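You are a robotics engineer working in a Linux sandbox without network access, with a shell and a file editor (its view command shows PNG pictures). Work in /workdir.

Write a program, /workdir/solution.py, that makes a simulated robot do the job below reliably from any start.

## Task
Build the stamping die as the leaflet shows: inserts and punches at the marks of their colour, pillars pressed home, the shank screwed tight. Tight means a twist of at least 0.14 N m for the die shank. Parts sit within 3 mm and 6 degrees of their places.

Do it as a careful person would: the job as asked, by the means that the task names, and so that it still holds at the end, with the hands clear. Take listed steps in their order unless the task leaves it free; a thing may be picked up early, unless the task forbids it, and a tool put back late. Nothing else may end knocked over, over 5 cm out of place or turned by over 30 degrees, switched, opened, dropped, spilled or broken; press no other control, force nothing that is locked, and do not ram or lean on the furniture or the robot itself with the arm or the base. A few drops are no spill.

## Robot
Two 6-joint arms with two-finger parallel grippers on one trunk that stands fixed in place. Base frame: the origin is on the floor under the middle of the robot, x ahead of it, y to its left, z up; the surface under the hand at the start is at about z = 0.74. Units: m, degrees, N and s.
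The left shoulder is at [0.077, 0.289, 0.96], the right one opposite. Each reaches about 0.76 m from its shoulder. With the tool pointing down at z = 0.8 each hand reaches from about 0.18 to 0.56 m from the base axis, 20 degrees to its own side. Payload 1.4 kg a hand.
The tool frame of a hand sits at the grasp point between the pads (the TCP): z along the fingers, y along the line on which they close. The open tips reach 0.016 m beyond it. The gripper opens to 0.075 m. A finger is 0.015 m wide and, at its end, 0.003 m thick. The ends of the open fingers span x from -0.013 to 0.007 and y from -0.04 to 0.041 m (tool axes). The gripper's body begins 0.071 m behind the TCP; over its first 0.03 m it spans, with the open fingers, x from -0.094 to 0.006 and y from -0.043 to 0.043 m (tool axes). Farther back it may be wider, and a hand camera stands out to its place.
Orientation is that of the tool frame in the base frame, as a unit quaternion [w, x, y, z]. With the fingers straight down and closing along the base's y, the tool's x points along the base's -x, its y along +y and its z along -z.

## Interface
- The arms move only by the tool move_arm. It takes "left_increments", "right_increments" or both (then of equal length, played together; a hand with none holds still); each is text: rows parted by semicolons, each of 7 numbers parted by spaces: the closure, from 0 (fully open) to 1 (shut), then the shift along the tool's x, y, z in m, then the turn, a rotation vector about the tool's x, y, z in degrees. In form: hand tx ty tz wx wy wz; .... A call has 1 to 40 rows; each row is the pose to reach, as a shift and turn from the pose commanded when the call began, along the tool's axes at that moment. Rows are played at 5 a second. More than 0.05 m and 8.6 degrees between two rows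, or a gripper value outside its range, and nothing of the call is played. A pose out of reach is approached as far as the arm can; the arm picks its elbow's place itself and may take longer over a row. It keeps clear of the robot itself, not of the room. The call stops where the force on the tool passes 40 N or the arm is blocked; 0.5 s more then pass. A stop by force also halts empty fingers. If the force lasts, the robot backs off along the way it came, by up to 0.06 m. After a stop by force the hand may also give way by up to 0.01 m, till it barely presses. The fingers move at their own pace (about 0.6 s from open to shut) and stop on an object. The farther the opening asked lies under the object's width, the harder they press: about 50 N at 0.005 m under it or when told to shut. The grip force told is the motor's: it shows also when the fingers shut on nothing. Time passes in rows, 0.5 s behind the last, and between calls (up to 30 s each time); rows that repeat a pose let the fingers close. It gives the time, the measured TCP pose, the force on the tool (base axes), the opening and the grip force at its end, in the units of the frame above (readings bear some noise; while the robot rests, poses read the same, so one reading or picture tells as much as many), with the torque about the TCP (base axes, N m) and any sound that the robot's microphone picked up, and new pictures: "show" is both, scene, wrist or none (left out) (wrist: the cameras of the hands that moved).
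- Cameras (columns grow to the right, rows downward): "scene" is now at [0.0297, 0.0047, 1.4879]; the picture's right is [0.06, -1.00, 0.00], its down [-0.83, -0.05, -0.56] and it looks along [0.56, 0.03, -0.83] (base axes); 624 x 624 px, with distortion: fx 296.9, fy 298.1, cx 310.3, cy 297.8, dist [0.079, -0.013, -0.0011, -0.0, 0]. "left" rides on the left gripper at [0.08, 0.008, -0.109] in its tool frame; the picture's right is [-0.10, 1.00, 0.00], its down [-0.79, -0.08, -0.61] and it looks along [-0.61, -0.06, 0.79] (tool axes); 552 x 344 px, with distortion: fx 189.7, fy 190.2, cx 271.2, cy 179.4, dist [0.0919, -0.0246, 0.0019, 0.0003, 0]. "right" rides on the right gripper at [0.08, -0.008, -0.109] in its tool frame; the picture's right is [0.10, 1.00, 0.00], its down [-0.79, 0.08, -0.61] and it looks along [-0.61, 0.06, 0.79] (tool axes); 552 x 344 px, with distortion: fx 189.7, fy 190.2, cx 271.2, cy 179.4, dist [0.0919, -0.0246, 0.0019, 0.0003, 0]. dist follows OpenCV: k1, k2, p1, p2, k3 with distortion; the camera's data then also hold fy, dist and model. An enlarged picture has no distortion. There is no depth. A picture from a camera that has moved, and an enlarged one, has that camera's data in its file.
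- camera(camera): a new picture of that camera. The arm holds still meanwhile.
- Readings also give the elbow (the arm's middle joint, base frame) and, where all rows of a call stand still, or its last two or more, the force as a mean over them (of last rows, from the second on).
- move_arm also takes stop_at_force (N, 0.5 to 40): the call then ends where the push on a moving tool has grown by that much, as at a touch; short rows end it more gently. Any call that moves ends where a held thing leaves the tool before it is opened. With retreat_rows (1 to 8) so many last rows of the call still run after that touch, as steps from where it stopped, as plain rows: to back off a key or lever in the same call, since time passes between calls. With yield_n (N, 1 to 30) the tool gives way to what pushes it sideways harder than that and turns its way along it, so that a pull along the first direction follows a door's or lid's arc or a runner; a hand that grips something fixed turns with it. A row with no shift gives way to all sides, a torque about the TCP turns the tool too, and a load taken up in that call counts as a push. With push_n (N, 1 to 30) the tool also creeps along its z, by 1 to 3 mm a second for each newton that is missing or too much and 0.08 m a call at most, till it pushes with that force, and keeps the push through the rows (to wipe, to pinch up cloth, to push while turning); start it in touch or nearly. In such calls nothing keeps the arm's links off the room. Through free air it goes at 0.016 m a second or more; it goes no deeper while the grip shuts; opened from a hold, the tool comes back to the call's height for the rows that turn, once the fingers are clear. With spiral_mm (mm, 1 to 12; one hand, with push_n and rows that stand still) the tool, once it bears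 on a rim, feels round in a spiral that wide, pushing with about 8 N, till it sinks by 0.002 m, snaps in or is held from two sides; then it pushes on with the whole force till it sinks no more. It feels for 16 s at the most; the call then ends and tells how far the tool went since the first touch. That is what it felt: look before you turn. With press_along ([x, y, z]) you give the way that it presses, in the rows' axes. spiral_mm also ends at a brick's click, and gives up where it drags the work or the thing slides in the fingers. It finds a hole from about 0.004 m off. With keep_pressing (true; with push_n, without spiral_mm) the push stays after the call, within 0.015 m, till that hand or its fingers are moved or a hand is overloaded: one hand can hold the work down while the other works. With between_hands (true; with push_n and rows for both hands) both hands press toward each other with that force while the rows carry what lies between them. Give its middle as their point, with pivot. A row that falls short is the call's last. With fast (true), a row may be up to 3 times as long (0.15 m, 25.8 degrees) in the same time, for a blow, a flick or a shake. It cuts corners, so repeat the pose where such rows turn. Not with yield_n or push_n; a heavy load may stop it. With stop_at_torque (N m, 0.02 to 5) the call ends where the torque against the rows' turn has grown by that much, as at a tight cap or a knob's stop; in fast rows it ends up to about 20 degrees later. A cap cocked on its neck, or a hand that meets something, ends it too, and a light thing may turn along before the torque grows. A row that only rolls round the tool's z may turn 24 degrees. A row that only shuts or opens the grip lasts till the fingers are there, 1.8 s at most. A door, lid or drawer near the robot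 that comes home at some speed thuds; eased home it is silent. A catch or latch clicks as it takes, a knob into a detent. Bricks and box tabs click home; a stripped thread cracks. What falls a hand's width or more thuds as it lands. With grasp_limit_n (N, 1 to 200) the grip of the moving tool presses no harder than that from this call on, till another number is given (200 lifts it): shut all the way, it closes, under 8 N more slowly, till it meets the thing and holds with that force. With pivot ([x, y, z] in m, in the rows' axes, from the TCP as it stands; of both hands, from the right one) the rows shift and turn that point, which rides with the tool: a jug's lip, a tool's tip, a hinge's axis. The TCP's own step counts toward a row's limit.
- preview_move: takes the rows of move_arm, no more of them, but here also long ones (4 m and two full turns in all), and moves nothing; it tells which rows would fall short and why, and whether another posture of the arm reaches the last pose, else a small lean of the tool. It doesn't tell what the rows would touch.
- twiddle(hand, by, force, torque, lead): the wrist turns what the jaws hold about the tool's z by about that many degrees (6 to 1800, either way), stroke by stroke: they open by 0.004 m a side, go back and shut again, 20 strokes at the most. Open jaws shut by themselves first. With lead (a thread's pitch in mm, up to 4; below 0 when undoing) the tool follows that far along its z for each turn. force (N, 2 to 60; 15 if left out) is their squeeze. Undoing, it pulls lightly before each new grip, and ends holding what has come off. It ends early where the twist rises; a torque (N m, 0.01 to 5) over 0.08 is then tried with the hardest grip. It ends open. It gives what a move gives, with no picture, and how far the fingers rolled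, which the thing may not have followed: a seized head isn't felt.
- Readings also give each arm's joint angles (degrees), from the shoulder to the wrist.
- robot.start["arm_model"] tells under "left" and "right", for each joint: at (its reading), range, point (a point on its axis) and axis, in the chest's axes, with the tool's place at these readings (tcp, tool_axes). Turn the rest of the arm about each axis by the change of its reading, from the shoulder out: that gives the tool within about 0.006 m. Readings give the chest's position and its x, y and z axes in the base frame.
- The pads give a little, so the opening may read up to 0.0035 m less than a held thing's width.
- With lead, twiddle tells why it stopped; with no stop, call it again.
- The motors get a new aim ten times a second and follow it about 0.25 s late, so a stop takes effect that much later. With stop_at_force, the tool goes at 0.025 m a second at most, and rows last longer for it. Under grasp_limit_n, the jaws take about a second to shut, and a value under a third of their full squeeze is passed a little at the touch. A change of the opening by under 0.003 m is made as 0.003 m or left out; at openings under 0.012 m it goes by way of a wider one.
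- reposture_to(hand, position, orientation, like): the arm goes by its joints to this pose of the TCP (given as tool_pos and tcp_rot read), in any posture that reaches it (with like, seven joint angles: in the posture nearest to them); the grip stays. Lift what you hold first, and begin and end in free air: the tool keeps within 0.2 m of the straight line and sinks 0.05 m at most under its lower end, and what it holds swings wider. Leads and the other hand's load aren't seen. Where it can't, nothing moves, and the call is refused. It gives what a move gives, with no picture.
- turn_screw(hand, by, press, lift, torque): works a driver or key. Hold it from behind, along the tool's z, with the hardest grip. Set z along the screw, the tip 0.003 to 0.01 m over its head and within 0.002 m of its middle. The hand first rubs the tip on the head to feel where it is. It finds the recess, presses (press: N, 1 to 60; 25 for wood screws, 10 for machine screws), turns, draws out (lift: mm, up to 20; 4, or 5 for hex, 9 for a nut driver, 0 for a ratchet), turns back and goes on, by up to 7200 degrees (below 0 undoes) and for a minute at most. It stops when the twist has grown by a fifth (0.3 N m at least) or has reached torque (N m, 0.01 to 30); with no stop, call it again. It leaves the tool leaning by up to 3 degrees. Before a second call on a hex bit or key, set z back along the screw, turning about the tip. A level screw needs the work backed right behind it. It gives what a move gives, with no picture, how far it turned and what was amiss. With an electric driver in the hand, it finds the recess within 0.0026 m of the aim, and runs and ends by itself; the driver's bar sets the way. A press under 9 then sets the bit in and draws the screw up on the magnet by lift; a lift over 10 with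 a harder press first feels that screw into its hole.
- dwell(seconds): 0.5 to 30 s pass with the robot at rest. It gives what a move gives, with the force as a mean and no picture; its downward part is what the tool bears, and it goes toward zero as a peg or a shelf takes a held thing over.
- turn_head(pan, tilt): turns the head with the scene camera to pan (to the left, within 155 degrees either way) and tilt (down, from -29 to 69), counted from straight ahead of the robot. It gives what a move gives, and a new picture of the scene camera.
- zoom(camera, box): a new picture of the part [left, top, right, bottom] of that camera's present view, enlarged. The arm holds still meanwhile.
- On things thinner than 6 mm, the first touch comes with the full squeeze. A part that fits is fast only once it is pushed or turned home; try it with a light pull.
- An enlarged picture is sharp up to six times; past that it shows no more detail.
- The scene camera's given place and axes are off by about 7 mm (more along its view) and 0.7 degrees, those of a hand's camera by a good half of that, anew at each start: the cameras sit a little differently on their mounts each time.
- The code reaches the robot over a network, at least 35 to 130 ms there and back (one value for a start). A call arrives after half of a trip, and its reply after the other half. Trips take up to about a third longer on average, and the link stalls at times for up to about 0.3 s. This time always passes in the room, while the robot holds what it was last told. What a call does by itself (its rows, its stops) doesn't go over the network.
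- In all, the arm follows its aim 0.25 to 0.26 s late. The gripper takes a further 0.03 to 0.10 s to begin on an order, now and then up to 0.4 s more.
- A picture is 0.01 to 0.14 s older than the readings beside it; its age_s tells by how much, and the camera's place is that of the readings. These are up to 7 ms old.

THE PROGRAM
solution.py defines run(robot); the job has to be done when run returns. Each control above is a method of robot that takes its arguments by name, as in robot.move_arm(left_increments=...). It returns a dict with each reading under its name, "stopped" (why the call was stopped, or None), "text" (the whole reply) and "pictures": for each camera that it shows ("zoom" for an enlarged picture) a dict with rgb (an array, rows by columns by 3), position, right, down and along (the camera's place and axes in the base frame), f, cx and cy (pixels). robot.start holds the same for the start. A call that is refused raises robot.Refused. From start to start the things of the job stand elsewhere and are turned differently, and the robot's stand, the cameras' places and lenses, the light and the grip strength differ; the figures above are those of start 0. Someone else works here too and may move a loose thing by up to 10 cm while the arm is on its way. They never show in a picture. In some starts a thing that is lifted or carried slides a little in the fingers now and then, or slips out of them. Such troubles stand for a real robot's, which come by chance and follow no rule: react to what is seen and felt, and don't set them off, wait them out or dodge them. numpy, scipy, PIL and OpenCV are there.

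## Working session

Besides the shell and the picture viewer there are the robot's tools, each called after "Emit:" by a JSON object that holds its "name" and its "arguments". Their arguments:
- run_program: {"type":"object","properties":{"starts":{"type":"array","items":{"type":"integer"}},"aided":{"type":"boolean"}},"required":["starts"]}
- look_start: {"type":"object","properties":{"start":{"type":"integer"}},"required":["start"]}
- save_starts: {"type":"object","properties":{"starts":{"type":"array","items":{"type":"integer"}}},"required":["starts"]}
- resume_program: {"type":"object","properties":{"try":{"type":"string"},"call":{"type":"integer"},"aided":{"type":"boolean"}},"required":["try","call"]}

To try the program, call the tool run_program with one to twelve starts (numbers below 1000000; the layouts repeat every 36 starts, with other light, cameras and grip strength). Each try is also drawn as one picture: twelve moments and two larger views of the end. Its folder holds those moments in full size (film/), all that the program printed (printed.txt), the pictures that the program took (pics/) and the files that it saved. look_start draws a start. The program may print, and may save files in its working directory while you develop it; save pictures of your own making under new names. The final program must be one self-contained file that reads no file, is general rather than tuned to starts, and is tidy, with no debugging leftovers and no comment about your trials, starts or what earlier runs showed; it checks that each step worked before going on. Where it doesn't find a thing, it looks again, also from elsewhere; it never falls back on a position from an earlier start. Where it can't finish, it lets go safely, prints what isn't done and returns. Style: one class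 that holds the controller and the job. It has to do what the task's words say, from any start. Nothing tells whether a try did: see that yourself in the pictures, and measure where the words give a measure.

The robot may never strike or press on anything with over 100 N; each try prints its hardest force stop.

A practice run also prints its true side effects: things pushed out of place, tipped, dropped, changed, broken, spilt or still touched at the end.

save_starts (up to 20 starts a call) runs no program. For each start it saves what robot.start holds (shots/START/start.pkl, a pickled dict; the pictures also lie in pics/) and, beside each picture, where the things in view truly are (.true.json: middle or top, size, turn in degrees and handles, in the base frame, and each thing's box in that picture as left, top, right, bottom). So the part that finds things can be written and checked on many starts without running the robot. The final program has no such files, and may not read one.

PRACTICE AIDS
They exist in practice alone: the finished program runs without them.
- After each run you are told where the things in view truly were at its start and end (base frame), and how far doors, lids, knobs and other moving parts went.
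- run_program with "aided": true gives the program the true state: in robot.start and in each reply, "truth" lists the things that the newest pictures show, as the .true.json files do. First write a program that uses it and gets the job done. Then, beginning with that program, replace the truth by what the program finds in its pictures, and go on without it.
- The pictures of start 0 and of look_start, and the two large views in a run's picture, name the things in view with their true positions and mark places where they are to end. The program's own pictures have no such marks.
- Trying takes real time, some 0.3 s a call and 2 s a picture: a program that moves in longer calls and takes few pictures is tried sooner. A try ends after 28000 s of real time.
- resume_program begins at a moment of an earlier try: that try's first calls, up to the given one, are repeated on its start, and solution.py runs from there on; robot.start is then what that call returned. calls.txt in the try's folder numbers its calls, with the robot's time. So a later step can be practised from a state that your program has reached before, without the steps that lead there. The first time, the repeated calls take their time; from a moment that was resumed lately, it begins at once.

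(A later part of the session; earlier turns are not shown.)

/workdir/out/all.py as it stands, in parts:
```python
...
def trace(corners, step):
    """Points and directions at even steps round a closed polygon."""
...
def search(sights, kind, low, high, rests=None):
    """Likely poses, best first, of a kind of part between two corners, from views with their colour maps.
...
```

Emit:
{"name": "run_program", "arguments": {"starts": [111,112,113,114,115,117,123,124]}}

```text
start 111: the program ran to its end; ended at 1297 s after 735 calls; force stops 0; side effects: none; picture: runs/062_start111/film.png
truly, at the start (base frame, m): die shoe middle [0.454, -0.01, 0.752], turned -83.0 degrees; strip guide middle [0.446, 0.175, 0.754], turned 155.0 degrees; die spring middle [0.626, -0.225, 0.756], turned 119.0 degrees; bronze bush middle [0.622, -0.336, 0.751], turned 124.0 degrees; strip guide middle [0.582, 0.358, 0.754], turned 50.0 degrees; die spring middle [0.277, -0.053, 0.756], turned 137.0 degrees; bronze bush middle [0.236, -0.373, 0.751], turned -6.0 degrees; pilot insert middle [0.268, -0.186, 0.752], turned 170.0 degrees; pilot punch middle [0.49, -0.332, 0.778], turned -90.0 degrees; slot insert middle [0.385, -0.161, 0.752], turned -89.0 degrees; slot punch middle [0.49, -0.249, 0.779], turned -90.0 degrees; form insert middle [0.287, -0.31, 0.752], turned 125.0 degrees; form punch middle [0.49, -0.374, 0.778], turned -90.0 degrees; parting insert middle [0.423, -0.223, 0.752], turned 49.0 degrees; parting punch middle [0.49, -0.29, 0.778], turned -90.0 degrees; stripper plate middle [0.296, 0.107, 0.745], turned -64.0 degrees
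truly, at the end (base frame, m): die shoe middle [0.367, -0.001, 0.752], turned -83.0 degrees; strip guide middle [0.345, -0.003, 0.762], turned 97.0 degrees; bronze bush middle [0.375, -0.067, 0.829], turned 168.0 degrees; strip guide middle [0.389, 0.002, 0.762], turned -83.0 degrees; die spring middle [0.359, 0.064, 0.802], turned 161.0 degrees; bronze bush middle [0.359, 0.064, 0.829], turned 167.0 degrees; pilot insert middle [0.362, 0.038, 0.76], turned -83.0 degrees; pilot punch middle [0.363, 0.038, 0.81], turned 96.0 degrees; slot insert middle [0.365, 0.012, 0.76], turned -84.0 degrees; slot punch middle [0.366, 0.012, 0.81], turned -84.0 degrees; form insert middle [0.368, -0.014, 0.76], turned -82.0 degrees; form punch middle [0.369, -0.014, 0.81], turned 96.0 degrees; parting insert middle [0.371, -0.039, 0.76], turned 97.0 degrees; parting punch middle [0.372, -0.04, 0.81], turned -83.0 degrees; stripper plate middle [0.367, -0.001, 0.781], turned -83.0 degrees; punch plate middle [0.367, -0.001, 0.827], turned -83.0 degrees
The die is built.
[735 t1297 f425] real 1053 cpu 79

start 112: the program ran to its end; ended at 1534 s after 835 calls; force stops 0; side effects: none; picture: runs/062_start112/film.png
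truly, at the start (base frame, m): die shoe middle [0.367, 0.081, 0.752], turned 172.0 degrees; strip guide middle [0.365, 0.432, 0.754], turned 163.0 degrees; die spring middle [0.392, -0.234, 0.756], turned 60.0 degrees; bronze bush middle [0.408, -0.408, 0.751], turned 53.0 degrees; strip guide middle [0.574, 0.165, 0.754], turned 115.0 degrees; die spring middle [0.426, -0.048, 0.756], turned -4.0 degrees; bronze bush middle [0.227, -0.113, 0.751], turned 85.0 degrees; pilot insert middle [0.267, -0.264, 0.752], turned 112.0 degrees; pilot punch middle [0.49, -0.232, 0.778], turned -90.0 degrees; slot insert middle [0.273, -0.01, 0.752], turned 160.0 degrees; slot punch middle [0.49, -0.149, 0.779], turned -90.0 degrees; form insert middle [0.43, -0.144, 0.752], turned 30.0 degrees; form punch middle [0.49, -0.274, 0.778], turned -90.0 degrees; parting insert middle [0.295, -0.135, 0.752], turned -55.0 degrees; parting punch middle [0.49, -0.19, 0.778], turned -90.0 degrees; stripper plate middle [0.226, 0.285, 0.745], turned -99.0 degrees
truly, at the end (base frame, m): die shoe middle [0.305, 0.043, 0.752], turned 173.0 degrees; strip guide middle [0.302, 0.021, 0.762], turned 173.0 degrees; die spring middle [0.239, 0.051, 0.802], turned 104.0 degrees; bronze bush middle [0.24, 0.051, 0.829], turned 137.0 degrees; strip guide middle [0.308, 0.065, 0.762], turned 173.0 degrees; die spring middle [0.37, 0.034, 0.802], turned 18.0 degrees; bronze bush middle [0.37, 0.034, 0.829], turned -42.0 degrees; pilot insert middle [0.344, 0.038, 0.76], turned 173.0 degrees; pilot punch middle [0.344, 0.037, 0.81], turned -7.0 degrees; slot insert middle [0.318, 0.041, 0.76], turned 173.0 degrees; slot punch middle [0.318, 0.041, 0.81], turned 172.0 degrees; form insert middle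 [0.292, 0.045, 0.76], turned -7.0 degrees; form punch middle [0.292, 0.044, 0.81], turned 172.0 degrees; parting insert middle [0.267, 0.048, 0.76], turned -7.0 degrees; parting punch middle [0.266, 0.047, 0.81], turned 172.0 degrees; stripper plate middle [0.306, 0.043, 0.781], turned 173.0 degrees
The die is built.
[835 t1534 f503] real 1154 cpu 94

start 113: the program ran to its end; ended at 1290 s after 725 calls; force stops 0; side effects: none; picture: runs/062_start113/film.png
truly, at the start (base frame, m): die shoe middle [0.284, 0.072, 0.752], turned 92.0 degrees; strip guide middle [0.527, 0.334, 0.754], turned -126.0 degrees; die spring middle [0.391, -0.103, 0.756], turned -97.0 degrees; bronze bush middle [0.458, -0.074, 0.751], turned 30.0 degrees; strip guide middle [0.538, 0.483, 0.754], turned 20.0 degrees; die spring middle [0.534, -0.482, 0.756], turned -9.0 degrees; bronze bush middle [0.257, -0.387, 0.751], turned 125.0 degrees; pilot insert middle [0.305, -0.273, 0.752], turned -78.0 degrees; pilot punch middle [0.49, -0.332, 0.778], turned -90.0 degrees; slot insert middle [0.303, -0.078, 0.752], turned 166.0 degrees; slot punch middle [0.49, -0.249, 0.779], turned -90.0 degrees; form insert middle [0.567, -0.332, 0.752], turned -148.0 degrees; form punch middle [0.49, -0.374, 0.778], turned -90.0 degrees; parting insert middle [0.354, -0.241, 0.752], turned 121.0 degrees; parting punch middle [0.49, -0.29, 0.778], turned -90.0 degrees; stripper plate middle [0.286, 0.322, 0.745], turned 96.0 degrees
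truly, at the end (base frame, m): die shoe middle [0.288, 0.065, 0.752], turned 92.0 degrees; strip guide middle [0.31, 0.065, 0.762], turned 92.0 degrees; die spring middle [0.292, -0.001, 0.802], turned -101.0 degrees; bronze bush middle [0.291, -0.001, 0.829], turned 87.0 degrees; strip guide middle [0.267, 0.064, 0.762], turned -88.0 degrees; die spring middle [0.285, 0.131, 0.802], turned -2.0 degrees; pilot insert middle [0.29, 0.026, 0.76], turned 92.0 degrees; pilot punch middle [0.29, 0.025, 0.81], turned 93.0 degrees; slot insert middle [0.289, 0.052, 0.76], turned 92.0 degrees; slot punch middle [0.289, 0.051, 0.81], turned -88.0 degrees; form insert middle [0.288, 0.078, 0.76], turned -88.0 degrees; form punch middle [0.287, 0.077, 0.81], turned 92.0 degrees; parting insert middle [0.287, 0.104, 0.76], turned -88.0 degrees; parting punch middle [0.286, 0.103, 0.81], turned 92.0 degrees; stripper plate middle [0.288, 0.065, 0.781], turned 92.0 degrees; punch plate middle [0.288, 0.064, 0.827], turned -88.0 degrees
The die is built.
[725 t1290 f457] real 1056 cpu 84

start 114: the program ran to its end; ended at 1410 s after 793 calls; force stops 0; side effects: none; picture: runs/062_start114/film.png
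truly, at the start (base frame, m): die shoe middle [0.323, 0.212, 0.752], turned 124.0 degrees; strip guide middle [0.663, 0.499, 0.754], turned -124.0 degrees; die spring middle [0.225, 0.073, 0.756], turned 98.0 degrees; bronze bush middle [0.344, -0.06, 0.751], turned 9.0 degrees; strip guide middle [0.525, 0.143, 0.754], turned -78.0 degrees; die spring middle [0.3, -0.275, 0.756], turned -36.0 degrees; bronze bush middle [0.453, -0.352, 0.751], turned 92.0 degrees; pilot insert middle [0.304, -0.172, 0.752], turned 87.0 degrees; pilot punch middle [0.49, -0.182, 0.778], turned -90.0 degrees; slot insert middle [0.469, 0.117, 0.752], turned 146.0 degrees; slot punch middle [0.49, -0.099, 0.779], turned -90.0 degrees; form insert middle [0.366, -0.11, 0.752], turned -13.0 degrees; form punch middle [0.49, -0.224, 0.778], turned -90.0 degrees; parting insert middle [0.399, -0.013, 0.752], turned -139.0 degrees; parting punch middle [0.49, -0.14, 0.778], turned -90.0 degrees; stripper plate middle [0.249, 0.487, 0.745], turned -86.0 degrees
truly, at the end (base frame, m): die shoe middle [0.301, 0.045, 0.752], turned 124.0 degrees; strip guide middle [0.282, 0.032, 0.762], turned 124.0 degrees; die spring middle [0.337, -0.01, 0.802], turned 56.0 degrees; bronze bush middle [0.337, -0.01, 0.829], turned 28.0 degrees; strip guide middle [0.319, 0.057, 0.762], turned -56.0 degrees; die spring middle [0.263, 0.1, 0.802], turned 23.0 degrees; bronze bush middle [0.264, 0.099, 0.829], turned 177.0 degrees; pilot insert middle [0.322, 0.012, 0.76], turned 124.0 degrees; pilot punch middle [0.322, 0.011, 0.81], turned -57.0 degrees; slot insert middle [0.308, 0.034, 0.76], turned 124.0 degrees; slot punch middle [0.307, 0.033, 0.81], turned -56.0 degrees; form insert middle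 [0.294, 0.056, 0.76], turned 124.0 degrees; form punch middle [0.293, 0.055, 0.81], turned -56.0 degrees; parting insert middle [0.279, 0.077, 0.76], turned 124.0 degrees; parting punch middle [0.278, 0.076, 0.81], turned -56.0 degrees; stripper plate middle [0.3, 0.045, 0.781], turned 124.0 degrees
The die is built.
[793 t1410 f453] real 1053 cpu 92

start 115: the program ran to its end; ended at 1504 s after 848 calls; force stops 0; side effects: none; picture: runs/062_start115/film.png
truly, at the start (base frame, m): die shoe middle [0.319, 0.215, 0.752], turned -49.0 degrees; strip guide middle [0.498, 0.561, 0.754], turned -124.0 degrees; die spring middle [0.332, -0.081, 0.756], turned -116.0 degrees; bronze bush middle [0.465, 0.237, 0.751], turned 89.0 degrees; strip guide middle [0.519, 0.263, 0.754], turned 86.0 degrees; die spring middle [0.263, 0.039, 0.756], turned 179.0 degrees; bronze bush middle [0.246, -0.067, 0.751], turned -58.0 degrees; pilot insert middle [0.331, -0.137, 0.752], turned -13.0 degrees; pilot punch middle [0.49, -0.132, 0.778], turned -90.0 degrees; slot insert middle [0.43, 0.018, 0.752], turned 83.0 degrees; slot punch middle [0.49, -0.049, 0.779], turned -90.0 degrees; form insert middle [0.435, -0.205, 0.752], turned -34.0 degrees; form punch middle [0.49, -0.174, 0.778], turned -90.0 degrees; parting insert middle [0.348, 0.012, 0.752], turned 116.0 degrees; parting punch middle [0.49, -0.09, 0.778], turned -90.0 degrees; stripper plate middle [0.312, 0.493, 0.745], turned -82.0 degrees
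truly, at the end (base frame, m): die shoe middle [0.302, 0.038, 0.752], turned -50.0 degrees; strip guide middle [0.318, 0.053, 0.762], turned 130.0 degrees; die spring middle [0.259, 0.089, 0.802], turned -91.0 degrees; bronze bush middle [0.344, -0.012, 0.829], turned 39.0 degrees; strip guide middle [0.285, 0.024, 0.762], turned -50.0 degrees; die spring middle [0.344, -0.013, 0.802], turned -165.0 degrees; bronze bush middle [0.26, 0.089, 0.829], turned -44.0 degrees; pilot insert middle [0.276, 0.068, 0.76], turned 130.0 degrees; pilot punch middle [0.276, 0.068, 0.81], turned -50.0 degrees; slot insert middle [0.293, 0.048, 0.76], turned 129.0 degrees; slot punch middle [0.294, 0.048, 0.81], turned -50.0 degrees; form insert middle [0.31, 0.028, 0.76], turned 130.0 degrees; form punch middle [0.31, 0.028, 0.81], turned -49.0 degrees; parting insert middle [0.327, 0.008, 0.76], turned -50.0 degrees; parting punch middle [0.328, 0.008, 0.81], turned -50.0 degrees; stripper plate middle [0.302, 0.038, 0.781], turned 130.0 degrees
The die is built.
[848 t1504 f477] real 1100 cpu 87

start 117: the program ran to its end; ended at 1387 s after 761 calls; force stops 0; side effects: none; picture: runs/062_start117/film.png
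truly, at the start (base frame, m): die shoe middle [0.467, 0.092, 0.752], turned -25.0 degrees; strip guide middle [0.528, 0.246, 0.754], turned 155.0 degrees; die spring middle [0.558, -0.068, 0.756], turned -116.0 degrees; bronze bush middle [0.655, -0.161, 0.751], turned -22.0 degrees; strip guide middle [0.221, 0.194, 0.754], turned 121.0 degrees; die spring middle [0.28, -0.109, 0.756], turned -15.0 degrees; bronze bush middle [0.386, -0.076, 0.751], turned 126.0 degrees; pilot insert middle [0.41, -0.244, 0.752], turned 45.0 degrees; pilot punch middle [0.49, -0.232, 0.778], turned -90.0 degrees; slot insert middle [0.323, 0.031, 0.752], turned 160.0 degrees; slot punch middle [0.49, -0.149, 0.779], turned -90.0 degrees; form insert middle [0.233, -0.151, 0.752], turned -117.0 degrees; form punch middle [0.49, -0.274, 0.778], turned -90.0 degrees; parting insert middle [0.402, -0.186, 0.752], turned 120.0 degrees; parting punch middle [0.49, -0.19, 0.778], turned -90.0 degrees; stripper plate middle [0.235, 0.359, 0.745], turned -83.0 degrees
truly, at the end (base frame, m): die shoe middle [0.329, 0.021, 0.752], turned -25.0 degrees; strip guide middle [0.338, 0.041, 0.762], turned 155.0 degrees; die spring middle [0.388, -0.007, 0.802], turned -100.0 degrees; bronze bush middle [0.388, -0.007, 0.829], turned -5.0 degrees; strip guide middle [0.32, 0.001, 0.762], turned 155.0 degrees; die spring middle [0.269, 0.049, 0.802], turned 6.0 degrees; bronze bush middle [0.269, 0.049, 0.829], turned -168.0 degrees; pilot insert middle [0.293, 0.037, 0.76], turned -25.0 degrees; pilot punch middle [0.293, 0.038, 0.81], turned 155.0 degrees; slot insert middle [0.317, 0.026, 0.76], turned 155.0 degrees; slot punch middle [0.317, 0.026, 0.81], turned 155.0 degrees; form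 insert middle [0.341, 0.015, 0.76], turned 155.0 degrees; form punch middle [0.34, 0.015, 0.81], turned -25.0 degrees; parting insert middle [0.364, 0.004, 0.76], turned 156.0 degrees; parting punch middle [0.364, 0.004, 0.81], turned 155.0 degrees; stripper plate middle [0.329, 0.021, 0.781], turned -25.0 degrees
The die is built.
[761 t1387 f466] real 1074 cpu 88

start 123: the program ran to its end; ended at 1660 s after 918 calls; force stops 0; side effects: none; picture: runs/062_start123/film.png
truly, at the start (base frame, m): die shoe middle [0.491, 0.165, 0.752], turned 173.0 degrees; strip guide middle [0.626, 0.481, 0.754], turned -167.0 degrees; die spring middle [0.573, -0.047, 0.756], turned -122.0 degrees; bronze bush middle [0.395, -0.106, 0.751], turned 148.0 degrees; strip guide middle [0.4, 0.058, 0.754], turned -158.0 degrees; die spring middle [0.339, -0.214, 0.756], turned 106.0 degrees; bronze bush middle [0.654, -0.246, 0.751], turned -17.0 degrees; pilot insert middle [0.332, -0.108, 0.752], turned -100.0 degrees; pilot punch middle [0.54, -0.282, 0.778], turned -90.0 degrees; slot insert middle [0.475, -0.053, 0.752], turned -20.0 degrees; slot punch middle [0.54, -0.199, 0.779], turned -90.0 degrees; form insert middle [0.44, -0.196, 0.752], turned 151.0 degrees; form punch middle [0.54, -0.324, 0.778], turned -90.0 degrees; parting insert middle [0.459, -0.103, 0.752], turned -136.0 degrees; parting punch middle [0.54, -0.24, 0.778], turned -90.0 degrees; stripper plate middle [0.306, 0.373, 0.745], turned -68.0 degrees
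truly, at the end (base frame, m): die shoe middle [0.296, 0.019, 0.752], turned 175.0 degrees; strip guide middle [0.293, -0.003, 0.762], turned 175.0 degrees; die spring middle [0.573, -0.047, 0.756], turned -122.0 degrees; bronze bush middle [0.395, -0.106, 0.751], turned 148.0 degrees; strip guide middle [0.297, 0.041, 0.77], turned 174.0 degrees; die spring middle [0.339, -0.214, 0.756], turned 106.0 degrees; bronze bush middle [0.654, -0.246, 0.751], turned -17.0 degrees; pilot insert middle [0.335, 0.015, 0.76], turned -6.0 degrees; pilot punch middle [0.54, -0.282, 0.778], turned -90.0 degrees; slot insert middle [0.309, 0.018, 0.76], turned -6.0 degrees; slot punch middle [0.54, -0.199, 0.779], turned -90.0 degrees; form insert middle [0.283, 0.02, 0.76], turned 175.0 degrees; form punch middle [0.54, -0.324, 0.778], turned -90.0 degrees; parting insert middle [0.257, 0.022, 0.76], turned 174.0 degrees; parting punch middle [0.54, -0.24, 0.778], turned -90.0 degrees; stripper plate middle [0.42, 0.14, 0.745], turned -30.0 degrees
Not done: stripper, spring, spring, bush, bush, holder, red punch, yellow punch, blue punch, grey punch, top plate, shank, tightening the shank
[918 t1659 f650] real 1097 cpu 114

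start 124: the program ran to its end; ended at 1333 s after 763 calls; force stops 0; side effects: none; picture: runs/062_start124/film.png
truly, at the start (base frame, m): die shoe middle [0.399, 0.07, 0.752], turned 127.0 degrees; strip guide middle [0.284, 0.217, 0.754], turned 165.0 degrees; die spring middle [0.342, -0.238, 0.756], turned 62.0 degrees; bronze bush middle [0.6, -0.462, 0.751], turned -26.0 degrees; strip guide middle [0.599, 0.368, 0.754], turned -69.0 degrees; die spring middle [0.266, -0.189, 0.756], turned -105.0 degrees; bronze bush middle [0.695, -0.319, 0.751], turned 46.0 degrees; pilot insert middle [0.465, -0.222, 0.752], turned -46.0 degrees; pilot punch middle [0.54, -0.282, 0.778], turned -90.0 degrees; slot insert middle [0.565, -0.043, 0.752], turned -105.0 degrees; slot punch middle [0.54, -0.199, 0.779], turned -90.0 degrees; form insert middle [0.465, -0.31, 0.752], turned 119.0 degrees; form punch middle [0.54, -0.324, 0.778], turned -90.0 degrees; parting insert middle [0.373, -0.176, 0.752], turned 87.0 degrees; parting punch middle [0.54, -0.24, 0.778], turned -90.0 degrees; stripper plate middle [0.405, 0.424, 0.745], turned 94.0 degrees
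truly, at the end (base frame, m): die shoe middle [0.356, 0.005, 0.752], turned 127.0 degrees; strip guide middle [0.374, 0.018, 0.762], turned 127.0 degrees; die spring middle [0.316, 0.057, 0.802], turned 119.0 degrees; strip guide middle [0.338, -0.008, 0.762], turned 127.0 degrees; die spring middle [0.395, -0.048, 0.802], turned -114.0 degrees; bronze bush middle [0.396, -0.048, 0.829], turned 49.0 degrees; pilot insert middle [0.379, -0.027, 0.76], turned 127.0 degrees; pilot punch middle [0.38, -0.027, 0.81], turned -55.0 degrees; form insert middle [0.349, 0.015, 0.76], turned -53.0 degrees; form punch middle [0.349, 0.014, 0.81], turned 127.0 degrees; parting insert middle [0.333, 0.036, 0.76], turned -53.0 degrees; parting punch middle [0.334, 0.036, 0.81], turned -54.0 degrees; stripper plate middle [0.356, 0.004, 0.781], turned -54.0 degrees; punch plate middle [0.357, 0.005, 0.827], turned -54.0 degrees; top plate middle [0.357, 0.004, 0.851], turned 126.0 degrees; guide pillar middle [0.396, -0.048, 0.806], turned -113.0 degrees
The die is built.
[763 t1333 f482] real 1059 cpu 96
```

```bash
cd /workdir; dev/sx 062 8; dev/tg 062_start123 190 420 220 | grep -E "guide|STEP" | head -30
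```

```text
== 062_start111
== 062_start112
[55 t168 f169] TROUBLE (right hand): the held thing left the tool
[511 t973 f405] TROUBLE (right hand): the held thing left the tool
[523 t997 f424] hunt red punch racked [ 491. -230.  744.] 1 true []
[532 t1011 f425] TROUBLE (right hand): the held thing left the tool
[544 t1034 f444] hunt red punch racked [ 490. -228.  744.] 1 true []
== 062_start113
[154 t331 f236] TROUBLE (right hand): the held thing left the tool
[325 t610 f333] TROUBLE (right hand): the held thing left the tool
[348 t654 f353] turn_over spring None
== 062_start114
[73 t193 f166] TROUBLE there is no free way to a pose.
[360 t697 f320] TROUBLE (left hand): the held thing left the tool
== 062_start115
[340 t657 f288] press pillar False '' 18.0 [9.9 6.3 5.4]
[351 t671 f294] press pillar False '' 9.0 [-13.4 -14.1 -13.7]
[361 t683 f300] press pillar False '' 9.0 [-12.8 -13.4 -13.5]
[369 t693 f306] press pillar False '' 9.0 [-11.8 -14.1 -13.5]
[370 t696 f306] TROUBLE the pillar does not go in.
[377 t707 f316] !! put_away the pillar is not in its hole of the rack
[377 t707 f316] TROUBLE the pillar is not in its hole of the rack.
[385 t721 f321] put_away right
== 062_start117
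[224 t459 f274] TROUBLE (left hand): the held thing left the tool
== 062_start123
[83 t221 f204] TROUBLE (right hand): the held thing left the tool
[243 t468 f319] press guide False '' 4.0 [ 0.8 -0.7  7.9]
[253 t479 f323] press guide False '' 4.0 [ 1.9 -0.3  5.1]
[370 t662 f380] press stripper False '' 4.0 [-0.5  1.4 10.9]
[379 t678 f384] press stripper False '' 4.0 [-1.8  0.6 12.1]
[391 t697 f388] press stripper False '' 4.0 [-1.7  1.1 10.4]
[392 t700 f388] TROUBLE the stripper does not go in.
[399 t715 f388] put_away left
== 062_start124
[169 t355 f234] TROUBLE (right hand): the held thing left the tool
[535 t954 f440] seated yellow punch False [-0.2 -0.1  3.6  0.1 -0.2 -0. ] s0.89
[199 t403 f293] == STEP fit_part 2 True fail 0
[219 t429 f303] == STEP fit_part 3 True fail 0
[226 t446 f315] find_closely guide [399.9 499.7 738.7] [0.84, 0.84]
[230 t450 f315] grasp guide w 9.5
[243 t468 f319] press guide False '' 4.0 [ 0.8 -0.7 7.9]
[253 t479 f323] press guide False '' 4.0 [ 1.9 -0.3 5.1]
[262 t489 f327] press guide True '' 4.0 [ 2.2 -0.4 -5.2]
[267 t494 f329] seated guide True [ 0.1 -0.6 -1. 0.2 0.1 0.3] s0.73
[267 t494 f329] == STEP fit_part 4 True fail 0
[269 t500 f332] find_closely guide [631.2 486.4 741.4] [0.85, 0.84, 0.85]
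[276 t507 f332] grasp guide w 9.5
[286 t523 f336] press guide True '' 4.0 [-0.8 0.1 -1.8]
[291 t528 f339] seated guide True [ 0. -0.2 -0.8 0.1 0.2 0.2] s0.52 [-0.6 0.1 -2.8 -0.5 8.8 0.1] s0.66
[291 t528 f339] == STEP fit_part 5 True fail 0
[324 t581 f356] == STEP fit_part 6 True fail 0
[345 t614 f365] == STEP fit_part 7 True fail 0
```

```bash
cd /workdir; ALL=1 dev/tg 062_start123 226 292 200 | grep -v travel; python3 dev/vf.py 062_start123 315r 316 323 328r 328 333r 337r 337 338
```

```text
[226 t446 f315] find_closely guide [399.9 499.7 738.7] [0.84, 0.84]
[228 t448 f315] glide [-0.3 -0.2 0. ] 48.2
[229 t449 f315] glide [-0.9 0.9 0.1] 35.3
[230 t450 f315] grasp guide w 9.5
[231 t451 f315] glide [ 0.4 -0.2 -2.6] 44.7
[231 t451 f315] take guide left cost 0.51 tilt 5 open 28
[234 t459 f318] see_grip [-1.1 0.1 1.2 0.2 -0. -0.4] s0.71 [-1.4 -0.1 -1.9 0.1 -2.5 -0.5] s0.77 [-2.3 -0.5 -1.4 0.2 -0.9 -0.2] s0.65
[234 t459 f319] see_die [ 2.7 -0.1 0.9 -0.2 -0.1 0. ] s0.71
[235 t460 f319] glide [ 1.5 -2. -0.8] 73.2
[236 t461 f319] glide [-0.9 -0.4 -1.3] 67.6
[237 t462 f319] glide [-0.1 1.5 -0.2] 68.7
[238 t463 f319] glide [-1.2 -0.5 -0.1] 68.9
[239 t464 f319] glide [ 1.8 0.3 -0. ] 68.9
[240 t465 f319] glide [-1.4 -0.3 -2.7] 66.2
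[241 t466 f319] glide [-0. 0.4 3.6] C 58.6
[241 t466 f319] enter guide left [-0. 0. 0.]
[242 t468 f319] glide [-0. -0.8 8.3] C 58.3
[243 t468 f319] lean [-0. -0. -4.] [346.4 26.5 797.8] [2.2, -1.3, 3.3]
[243 t468 f319] press guide False '' 4.0 [ 0.8 -0.7 7.9]
[244 t470 f319] glide [ 2.5 -0.3 1.7] C 83.7
[246 t471 f322] see_grip [-0.2 -0. 0.9 -0.1 -1.1 -0.1] s0.74 [ 0.6 -0.1 -2.2 0.1 -6.7 -0.2] s0.75 [ 1.6 -0.1 -2.1 0.3 -10.2 -0. ] s0.74
[246 t471 f323] see_die [-0.4 -1.5 1. -0.3 -0.1 0.2] s0.70
[247 t472 f323] glide [ 1.1 -0.4 2.7] 77.6
[248 t473 f323] glide [ 1. -1.6 0.7] 70.6
[249 t474 f323] glide [-0.8 0.1 -1.5] 68.4
[250 t475 f323] glide [-0.9 -0.3 0.2] 70.1
[251 t477 f323] glide [-0.4 -0.9 1.7] C 57.6
[251 t477 f323] enter guide left [-0. 0. 0.]
[252 t478 f323] glide [ 0.5 -0.2 6.4] C 57.3
[253 t479 f323] lean [-0. -0. -4.] [348.3 28.7 796. ] [0.7, -0.9, 4.5]
[253 t479 f323] press guide False '' 4.0 [ 1.9 -0.3 5.1]
[254 t480 f323] glide [-0.4 0.4 -0.9] C 82.0
[256 t481 f326] see_grip [ 0. 0. -0.2 0.2 0.3 0. ] s0.65 [ 0.4 0.3 -2.6 -0.3 -3. 0.4] s0.65 [ 2. -0.2 -2.5 0. -9.5 0. ] s0.75
[256 t481 f327] see_die [-0.4 0.6 1.4 -0.1 -0.1 -0. ] s0.68
[257 t484 f327] glide [ 0.4 0.3 -0.2] 83.6
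[258 t485 f327] glide [0.2 1. 0.2] 79.0
[259 t486 f327] glide [-0.2 -0.7 -0.5] 78.3
[260 t487 f327] glide [-0.6 -0.5 0.8] C 65.6
[260 t487 f327] enter guide left [-0. 0. 0.]
[261 t488 f327] glide [-0.2 0.7 0.8] C 60.6
[262 t489 f327] lean [-0. -0. -4.] [351.3 28.1 794.6] [1.5, -2.7, 2.0]
[262 t489 f327] press guide True '' 4.0 [ 2.2 -0.4 -5.2]
[263 t490 f327] lean [0. 0. 0.] [351.7 28.4 795.1] [1.5, -1.6, 1.0]
[265 t493 f327] glide [-0.7 1. 1.2] 88.3
[267 t494 f328] see_die [-0.2 -0.3 1.9 -0.2 -0. 0.1] s0.65
[267 t494 f329] seated guide True [ 0.1 -0.6 -1. 0.2 0.1 0.3] s0.73
[267 t494 f329] == STEP fit_part 4 True fail 0
[269 t500 f332] find_closely guide [631.2 486.4 741.4] [0.85, 0.84, 0.85]
[271 t502 f332] glide [-1.6 2.8 -0.2] 51.5
[272 t503 f332] glide [-2.1 -1.2 -5. ] 33.7
[273 t504 f332] glide [ 0.8 -0.6 2.9] 41.6
[274 t505 f332] glide [-1.7 -1.8 -3.5] 35.2
[275 t506 f332] glide [-1.7 1.1 -0.6] 38.2
[276 t507 f332] grasp guide w 9.5
[277 t508 f332] glide [-0. 1.6 2.4] 52.6
[277 t508 f332] take guide left cost 1.97 tilt 25 open 28
[280 t516 f335] see_grip [ 1.2 0.5 0.5 -0. -0.1 -0. ] s0.77 [-1.4 0.4 -4.1 -0.1 -0.6 -0. ] s0.75 [-1.5 0.2 -2.5 0.2 -0.3 0.2] s0.39
[280 t516 f336] see_die [-1.5 1.8 0.9 0.2 0.3 -0.2] s0.56
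[281 t518 f336] glide [-0.6 0.3 0.7] 71.3
[282 t519 f336] glide [-1.4 -0.3 -0.9] 64.7
[283 t520 f336] glide [ 0.7 0.5 -1. ] 64.6
[284 t521 f336] glide [ 1.9 0.9 -0.6] C 51.0
[284 t521 f336] enter guide left [ 0. -0. -0.]
[285 t522 f336] glide [ 0.4 -0.3 0.7] C 47.3
[286 t523 f336] lean [-0. -0. -4.] [337.7 -17.1 784.8] [0.5, 0.5, 2.2]
[286 t523 f336] press guide True '' 4.0 [-0.8 0.1 -1.8]
[287 t524 f336] lean [0. 0. 0.] [338.4 -17.5 785.5] [0.0, 1.6, 0.9]
[289 t527 f336] glide [ 0.6 -1.4 0.6] 78.0
[291 t528 f337] see_die [-0.6 -1.5 1.3 0.4 0.1 0.2] s0.55
[291 t528 f339] seated guide True [ 0. -0.2 -0.8 0.1 0.2 0.2] s0.52 [-0.6 0.1 -2.8 -0.5 8.8 0.1] s0.66
[291 t528 f339] == STEP fit_part 5 True fail 0
```

View /workdir/out/m.png

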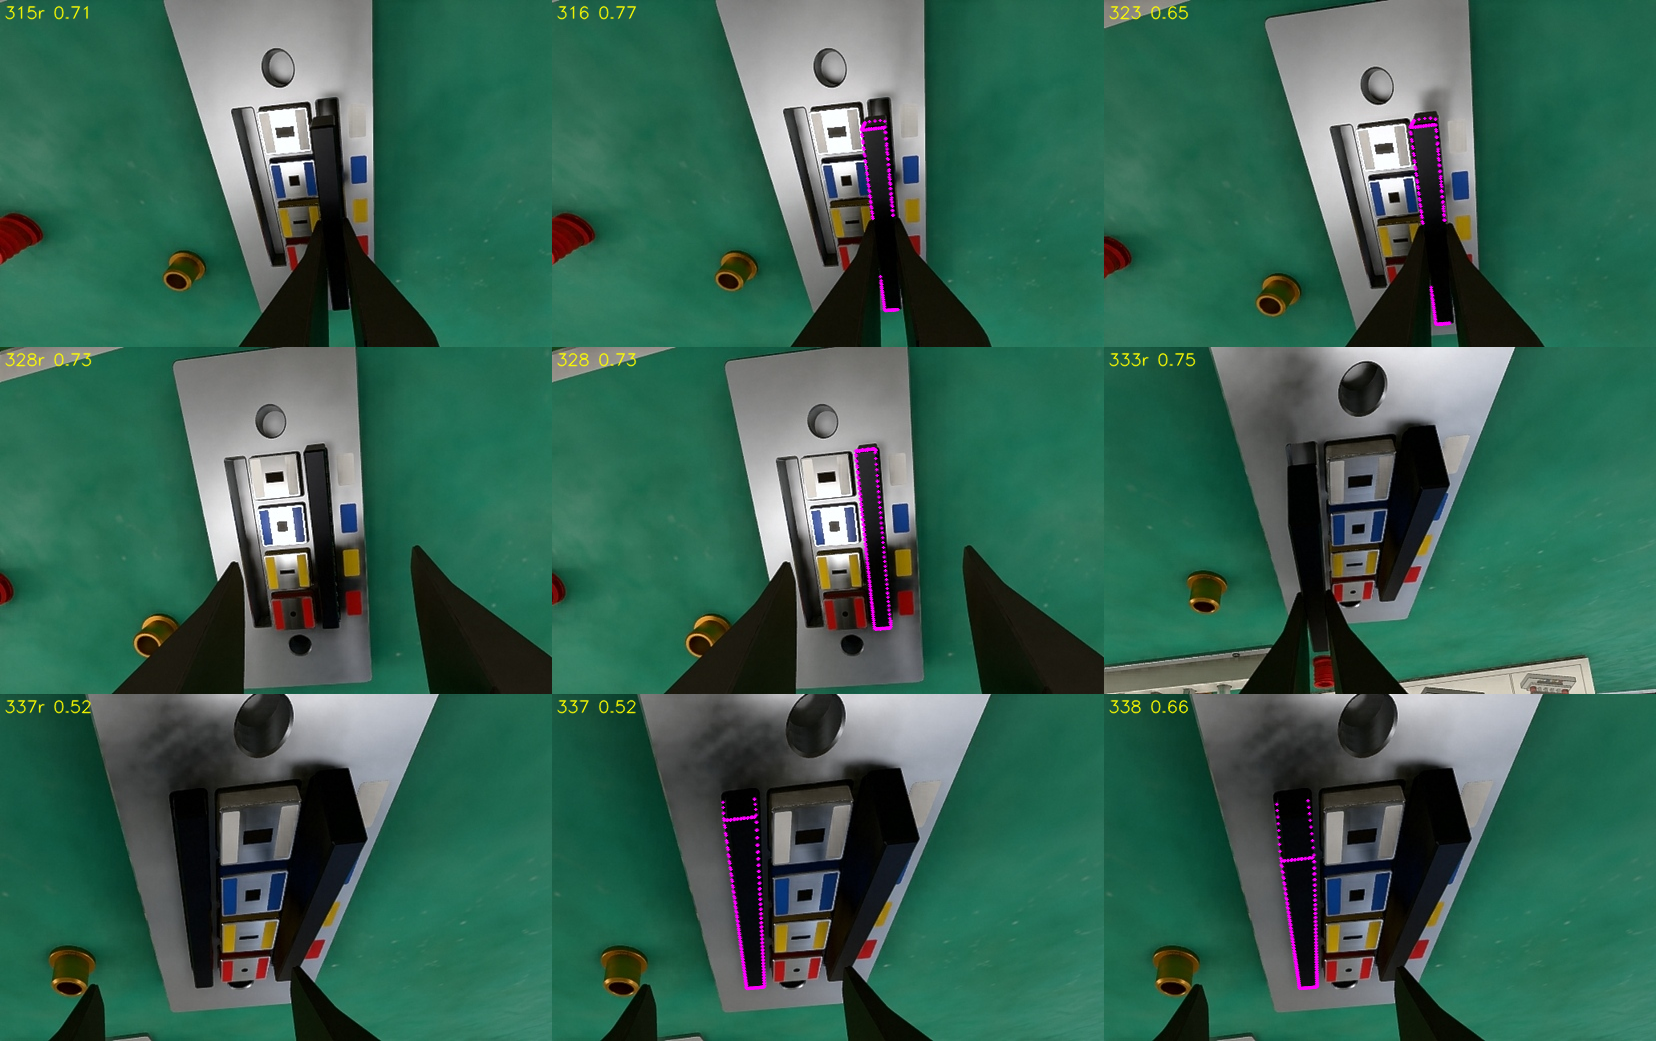

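```bash
cd /workdir; cat > dev/t4.py <<'E'
import re,glob,sys,collections,numpy as np
R=collections.defaultdict(list)
for d in sorted(glob.glob('/workdir/runs/0[56]*/trace.txt')):
    run=d.split('/')[-2]
    if int(run[:3])<int(sys.argv[1]): continue
    g=None;n=0;hops=0
    for l in open(d):
        if '] take ' in l or '] grasp' in l: n=0
        if '] see_grip' in l:
            F=re.findall(r'\[([^\]]*)\] s([\d.]+)',l.split('see_grip')[1]); F=[(np.array(a.split(),float),float(s)) for a,s in F]
            if not F: continue
            k=int(np.argmax([s-0.06*(i>0)+1e-4*i for i,(v,s) in enumerate(F)])); g=(k,F); n+=1; hop=0
        m=re.search(r'\] enter (.*) (left|right) (.*)',l)
        if m and g: hop+= m[3]=='None' or np.abs(np.array(m[3].strip('[] ').split(),float)).max()>0.5
        m=re.search(r'\] press (.*) (True|False) .*\[(.*)\]',l)
        if m and g and n==1:
            kind=m[1].split()[-1]; R[kind].append((g[0],m[2]=='True',float(m[3].split()[2]),hop,run,g[1]))
for kind,r in R.items():
    for k in sorted({x[0] for x in r}):
        q=[x for x in r if x[0]==k]
        print(kind,'drop',6*k,'n',len(q),'fail',sum(not x[1] for x in q),'hops',sum(x[3]>0 for x in q),'missz',np.percentile([x[2] for x in q],[0,10,50,90,100]).round(1))
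if len(sys.argv)>2:
  for x in R[sys.argv[2]]:
    if x[0] or not x[1] or x[3]: print(x[4][1:],x[0],x[1],x[2],x[3],*[f'{v[[0,2,4]]} {s}' for v,s in x[5][:2]])
E
python3 dev/t4.py 50 guide
```

```text
insert drop 0 n 282 fail 0 hops 81 missz [-1.4 -0.6  0.3  1.3  4.4]
insert drop 6 n 2 fail 0 hops 0 missz [-1.8 -1.8 -1.6 -1.4 -1.3]
guide drop 0 n 135 fail 2 hops 28 missz [-3.4 -2.2 -1.1  0.2  7.9]
guide drop 6 n 5 fail 3 hops 1 missz [-3.3 -2.7  6.9  9.1  9.9]
guide drop 12 n 1 fail 0 hops 0 missz [-3.5 -3.5 -3.5 -3.5 -3.5]
pillar drop 0 n 130 fail 1 hops 8 missz [-6.  -4.6 -2.6 -0.9  5.4]
pillar drop 12 n 1 fail 0 hops 0 missz [-2. -2. -2. -2. -2.]
pillar drop 24 n 1 fail 0 hops 0 missz [-3. -3. -3. -3. -3.]
stripper drop 0 n 74 fail 11 hops 1 missz [-2.1 -0.4  1.2  9.5 11.1]
spring drop 0 n 124 fail 0 hops 2 missz [-2.8 -1.4  0.   1.3  2.5]
spring drop 12 n 1 fail 0 hops 0 missz [-1.8 -1.8 -1.8 -1.8 -1.8]
bush drop 0 n 123 fail 0 hops 1 missz [-2.5 -1.4 -0.2  1.   1.8]
holder drop 0 n 62 fail 0 hops 3 missz [-2.5 -2.1 -1.4 -0.6 -0.1]
punch drop 0 n 219 fail 0 hops 14 missz [-4.1 -1.6 -0.4  1.2  3.7]
punch drop 6 n 2 fail 0 hops 0 missz [-0.1 -0.1  0.   0.1  0.1]
plate drop 0 n 58 fail 0 hops 2 missz [-2.5 -1.9 -0.7  0.3  1.3]
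shank drop 0 n 57 fail 0 hops 1 missz [-0.8  3.2  4.1  5.   6.2]
50_start79 0 False 7.9 0 [ 2.4 -0.8 -2. ] 0.65 [-0.1 -4.  -3.2] 0.63
50_start82 0 True -0.7 1 [ 3.4 -1.3 -0.6] 0.76 [ 2.3 -3.8 -3.1] 0.62
50_start82 0 True 0.2 1 [-2.3 -0.5  0.4] 0.72 [-3.3 -4.2 -1.6] 0.65
51_start86 0 True -0.0 1 [-0.3  0.6  0.9] 0.8 [ 0.5 -3.7 -1.4] 0.79
54_start116 0 True -0.2 1 [-1.1 -0.1  0.2] 0.68 [-4.5 -1.8 -1.7] 0.66
54_start149 1 True -1.7 1 [ 0.  -1.  -0.6] 0.7 [-1.  -4.1 -2.7] 0.8
54_start149 0 True 0.5 1 [-1.5  0.1 -0.1] 0.69 [-4.6 -2.7 -1.4] 0.7
55_start118 0 True 1.1 1 [ 1.2 -2.4 -0.6] 0.72 [-0.8 -5.4 -1. ] 0.73
55_start119 0 True 0.3 1 [-1.   0.3  0.5] 0.7 [-3.5 -2.3 -1.1] 0.64
55_start121 0 False 7.2 0 [-2.5  1.6 -1.7] 0.72 [-5.3 -3.  -2. ] 0.73
55_start122 0 True -1.3 1 [ 1.3 -0.7  0.2] 0.79 [ 2.2 -4.7 -2.2] 0.76
55_start181 0 True -1.2 1 [ 4.   0.2 -1. ] 0.88 [ 4.4 -5.3 -1.3] 0.87
56_start18 0 True -1.3 1 [-0.2 -0.6  0.8] 0.86 [ 0.2 -3.4 -2.7] 0.79
56_start22 2 True -3.5 0 [ 0.9  1.6 -0.5] 0.75 [ 0.8 -2.1 -2.5] 0.79
56_start22 0 True -1.4 1 [ 1.2 -0.8  0. ] 0.74 [-3.5 -1.6 -1.5] 0.72
56_start23 0 True -0.4 1 [ 1.  -2.6 -0.9] 0.76 [-2.8 -5.5 -1.7] 0.72
57_start57 0 True -0.2 1 [-0.7 -0.3  0.5] 0.7 [-1.   1.9  0.5] 0.63
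57_start91 0 True -1.7 1 [-1.6  0.8 -0.5] 0.77 [-1.8 -3.  -2.3] 0.78
59_start56 0 True -0.5 1 [-1.  -0.9 -0.4] 0.79 [-3.2 -3.3 -2.4] 0.74
60_start188 0 True -0.3 1 [-0.8 -1.6  0.4] 0.79 [-4.6 -2.8 -1.6] 0.74
60_start192 0 True -1.4 1 [ 0.5 -0.6  0.5] 0.61 [-2.5 -2.2 -1.6] 0.64
60_start90 0 True -1.8 1 [-0.7 -0.3  0.7] 0.83 [-1.3 -2.3  0.8] 0.79
60_start92 1 True -3.3 0 [-0.4  0.1 -0.2] 0.62 [ 0.5 -3.8 -2.9] 0.68
60_start94 0 True -1.0 1 [-0.6 -0.6 -0.7] 0.78 [-1.3 -0.6 -0.8] 0.83
60_start94 1 False 6.9 0 [ 1.1  1.1 -0.9] 0.58 [-2.8 -1.  -2.1] 0.68
60_start97 0 True -1.5 1 [-0.9 -1.5  0.2] 0.83 [-0.7 -4.3 -2.1] 0.69
61_start128 0 True -0.6 1 [ 1.5 -0.3  0.1] 0.83 [-0.2 -2.7 -2.1] 0.79
61_start128 0 True -1.7 1 [ 0.4 -1.3 -0.7] 0.78 [ 0.5 -5.2 -2.5] 0.79
61_start129 1 False 9.9 0 [-0.9 -1.5 -0.5] 0.73 [-1.6 -2.9 -1.1] 0.79
61_start192 0 True -1.9 1 [ 0.1  0.6 -0.6] 0.79 [-0.7  1.1  0.1] 0.76
61_start192 0 True -1.8 1 [ 2.  -0.3  0.3] 0.68 [ 0.4 -0.4 -0.8] 0.52
62_start112 0 True -0.9 1 [-1.9 -0.9 -0.1] 0.67 [-4.1 -3.5 -2.2] 0.68
62_start112 0 True -1.3 1 [ 0.5 -1.  -1. ] 0.81 [-0.3 -0.9 -0.4] 0.71
62_start114 0 True -1.4 1 [-0.8 -1.2 -0. ] 0.71 [-3.2 -4.2 -1.5] 0.69
62_start117 0 True -1.1 1 [-0.4 -0.6  0.3] 0.87 [ 0.3 -5.4 -0.7] 0.84
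62_start123 1 False 7.9 0 [-1.1  1.2 -0. ] 0.71 [-1.4 -1.9 -2.5] 0.77
```

```bash
cd /workdir; ALL=1 dev/tg 062_start115 326 388 200 | grep -v "travel\|TROUBLE"; ALL=1 dev/tg 062_start114 62 90 160
```

```text
[326 t641 f288] glide [-0.9 -0.4 -1. ] C 120.9
[327 t642 f288] glide [1.5 1.6 2.5] 124.5
[328 t643 f288] glide [ 0.2 -0.2 0.3] 122.3
[329 t645 f288] glide [1.5 0.9 8. ] C 118.0
[330 t646 f288] glide [-2.1 -0.3 -0.1] C 120.9
[331 t647 f288] glide [-0.3 0.3 -1.8] 119.1
[332 t648 f288] glide [ 0.8 0.1 -0.1] 120.9
[333 t649 f288] glide [1.1 0.9 7.3] C 117.2
[334 t650 f288] glide [-1.8 -0.2 -1. ] C 119.2
[335 t651 f288] glide [2.1 0.8 1.7] 121.9
[336 t652 f288] glide [-0.8 0.4 0.5] 120.8
[337 t653 f288] glide [-0.2 -1.2 6.7] C 116.7
[337 t653 f288] enter pillar right [-1.8 1.5 0.8]
[338 t654 f288] glide [ 0.6 0.2 11.3] C 116.3
[339 t656 f288] lean [-0. -0. -9.] [342.8 -10. 855.3] [-0.8, 0.3, 8.6]
[340 t657 f288] lean [ -0. -0. -18.] [349.3 -6.5 850.3] [1.5, 2.6, 13.9]
[340 t657 f288] press pillar False '' 18.0 [9.9 6.3 5.4]
[341 t659 f288] glide [-1.4 0.1 -0. ] C 146.4
[343 t660 f293] see_grip [ 1.1 0.4 0.2 -0.5 11.5 0.3] s0.42 [-2.3 0.4 -4.7 -0.5 10.9 0.2] s0.42 [ 1.8 0.4 1. -0.6 11. 0.3] s0.42 [ 3.1 0.4 2.4 -0.9 7.6 0.4] s0.45 [ 1.5 0.2 0.8 -0.9 12.7 0.4] s0.48
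[343 t660 f294] see_die [ 1.7 0.8 -1.3 -0.2 -0.1 -0.2] s0.59
[344 t663 f294] glide [-1.3 -0.5 -0.4] 152.7
[345 t664 f294] glide [-1.3 -0.4 -0.5] 147.6
[346 t665 f294] glide [ 0. -2. -1.8] 146.3
[347 t666 f294] glide [-1. -0.1 -1.4] 146.7
[348 t667 f294] glide [ 0.5 -0.1 1.4] 149.5
[349 t669 f294] glide [-0.5 -0. 0. ] C 134.1
[349 t669 f294] enter pillar right [0. 0. 0.]
[350 t670 f294] glide [-0.5 0.7 -0.2] C 128.9
[351 t671 f294] lean [-0. -0. -9.] [333.2 -20.9 855.2] [1.1, 1.0, 6.4]
[351 t671 f294] press pillar False '' 9.0 [-13.4 -14.1 -13.7]
[352 t674 f294] glide [-1.1 -0.8 -1.2] C 169.3
[354 t674 f299] see_grip [-0.2 -0.4 -0. -0.3 1.3 0.2] s0.54 [-1.3 -0.3 -1.1 -0.3 -0.5 0.2] s0.48 [ 0.2 -0.2 -0.3 -0.2 -0.1 0.1] s0.47 [ 0.1 -0.2 -0.3 -0.2 0.1 0.1] s0.43 [ 0.5 0.2 -0.4 0.5 1.8 -0.4] s
[354 t674 f300] see_die [ 0.2 -0.4 -0.8 -0.2 -0.1 -0.2] s0.56
[355 t676 f300] glide [-0.8 -0.4 -0.7] 152.6
[356 t677 f300] glide [-1.1 0. -1.1] 147.2
[357 t678 f300] glide [ 1. -1.6 -1.3] 147.0
[358 t679 f300] glide [-0.2 0. -0.1] 148.2
[359 t681 f300] glide [-0.4 0.5 0.3] C 134.7
[359 t681 f300] enter pillar right [ 0. -0. 0.]
[360 t682 f300] glide [-0.6 0.5 -0.7] C 128.6
[361 t683 f300] lean [-0. -0. -9.] [332.3 -21.3 855.7] [0.2, 0.6, 7.8]
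[361 t683 f300] press pillar False '' 9.0 [-12.8 -13.4 -13.5]
[362 t686 f300] glide [-0.7 0.1 0.5] C 171.3
[364 t687 f305] see_grip [-0. 0.1 -0.2 0.1 0. -0. ] s0.54 [-0.5 0.2 -0.9 0. -2.1 -0. ] s0.50 [ 0.2 0.1 -0.3 0.1 -0.1 -0.1] s0.48 [-1.3 0.2 -0.8 0.5 4.8 -0.4] s0.58 [ 1.7 0.1 1.2 0.2 1.1 -0.1] s0.57
[364 t687 f306] see_die [-0.4 0.4 -0.7 -0.2 -0.2 -0.1] s0.56
[365 t688 f306] glide [-0.9 0.3 -0.2] 153.1
[366 t689 f306] glide [ 0.5 -0.4 -0.4] 147.9
[367 t691 f306] glide [-1.2 1.2 0. ] C 134.3
[367 t691 f306] enter pillar right [0. 0. 0.]
[368 t692 f306] glide [ 0.1 -0.2 -0. ] C 129.3
[369 t693 f306] lean [-0. -0. -9.] [333.9 -22.3 855.7] [0.2, 0.9, 8.7]
[369 t693 f306] press pillar False '' 9.0 [-11.8 -14.1 -13.5]
[370 t696 f306] glide [-0.8 -0.8 0.6] C 171.4
[370 t696 f306] !! mount the pillar does not go in
[371 t697 f306] glide [-0.6 0.2 0.5] C 191.9
[372 t697 f311] see_grip [-0.7 -0.1 -0.9 0. 0.8 -0. ] s0.52 [-0.7 0. -0.9 -0.1 -1.7 0. ] s0.47 [-0. 0.2 -0.5 -0.3 -4.3 0.2] s0.49 [-2. 0. -1. -0.4 -5.1 0.3] s0.41 [-1.1 0.9 -0. -0.5 -7.1 0.5] s0.42
[374 t704 f311] glide [ 0.5 -0.2 -0.2] C 142.2
[374 t704 f311] enter pillar right [ 0. -0. 0.]
[375 t705 f311] glide [-0.1 -0.1 -1.8] C 132.7
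[375 t705 f311] enter pillar right [ 0. -0. 0.]
[376 t707 f311] glide [ 0.8 -0.2 3.1] C 129.5
[377 t707 f316] see_grip [ -1.6 0.5 -0.2 -0.2 -15.2 0.2] s0.38 [ 0.6 0.3 -0.4 0.1 -1.3 -0.1] s0.35 [ 0.1 0.2 -0.3 0.1 -0.5 -0. ] s0.31 [ 0.1 0.2 -0.5 0.1 -0.6 -0. ] s0.28 [ 0.5 0.4 -0.3 0.3 -0.2 -0.2]
[377 t707 f316] !! put_away the pillar is not in its hole of the rack
[378 t709 f316] glide [ 0.6 0. -0.7] C 168.8
[379 t709 f321] see_grip [ 0.5 -0.3 2.2 -0.2 -6.3 0.1] s0.43 [-1.1 0.1 -1.9 -0.4 14.3 0.2] s0.41 [ 1.1 -0.2 -0. 0.3 9.4 -0.1] s0.44 [ 2. -0.3 0.6 0.1 6.3 -0.1] s0.46 [-1.7 -0.2 -2. 0.1 6. -0.1] s0.45
[379 t709 f321] landing pillar [ 404. -180. 740.] [ 19. 20. 107. 37. -3. -11.]
[382 t718 f321] glide [-4.4 -1.5 -7. ] C 113.7
[383 t719 f321] lean [0. 0. 0.] [ 398.4 -181.9 850.6] [0.3, 0.1, -0.9]
[385 t721 f321] glide [-0.1 -1.3 -0.4] 135.2
[385 t721 f321] put_away right
[386 t722 f321] glide [ 0.2 -0.6 -0.1] C 155.1
[388 t731 f321] free_hands
[62 t178 f163] travel [-0.2 -2.3 -3.6] 
[63 t178 f166] find_closely bush [342.2 -60.8 739.7] [0.73, 0.73, 0.72]
[65 t180 f166] glide [0.3 0.6 0.7] 43.3
[66 t181 f166] glide [-1.1 0.3 -0.5] 24.2
[67 t182 f166] grasp bush w 19.8
[68 t183 f166] glide [-0.6 0.2 -0.2] 34.9
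[68 t183 f166] landing bush [ 424. -140. 740.] [ 29. 46. 91. 44. 0. -61.]
[69 t188 f166] travel [0.2 0.7 0.1] 
[70 t190 f166] glide [-1.3 -0.8 1.9] C 23.4
[71 t191 f166] lean [0. 0. 0.] [ 422.7 -142.3 763.8] [-0.8, -0.4, 0.7]
[73 t193 f166] glide [ 0.1 -0. -1. ] 47.8
[73 t193 f166] !! travel there is no free way to a pose
[73 t193 f166] TROUBLE there is no free way to a pose.
[74 t195 f166] glide [ 0.1 -1.4 -0.8] C 87.1
[76 t205 f166] travel [-0.4 0.3 0.6] 
[76 t205 f166] free_hands
[79 t205 f180] review [] [] [ 0. -0.2 -0.5 -0. 0.2 0. ] s0.93 14
[79 t205 f180] shoe_way [322. 212.] [300. 40.] 2.86 ['grey insert']
[82 t219 f180] travel [ 0.5 1.1 -1.1] 
[83 t219 f196] find_closely grey insert [397.2 -13.9 741. ] [0.84, 0.83, 0.83, 0.83, 0.53, 0.43, 0.41, 0.45, 0.7, 0.69, 0.48, 0.56, 0.23, 0.24, 0.31, 0.66]
[84 t222 f196] glide [0.8 0.4 0.6] 47.6
[85 t223 f196] glide [-0.9 0.7 -0.3] 32.7
[86 t224 f196] grasp grey insert w 20.2
[87 t225 f196] glide [-1. 0.8 -1.1] 43.2
[87 t225 f196] landing grey insert [404. -60. 740.] [29. 45. 90. 45. 0. 88.]
[90 t238 f196] travel [ 1.4 -3.2 -0.8] 
```

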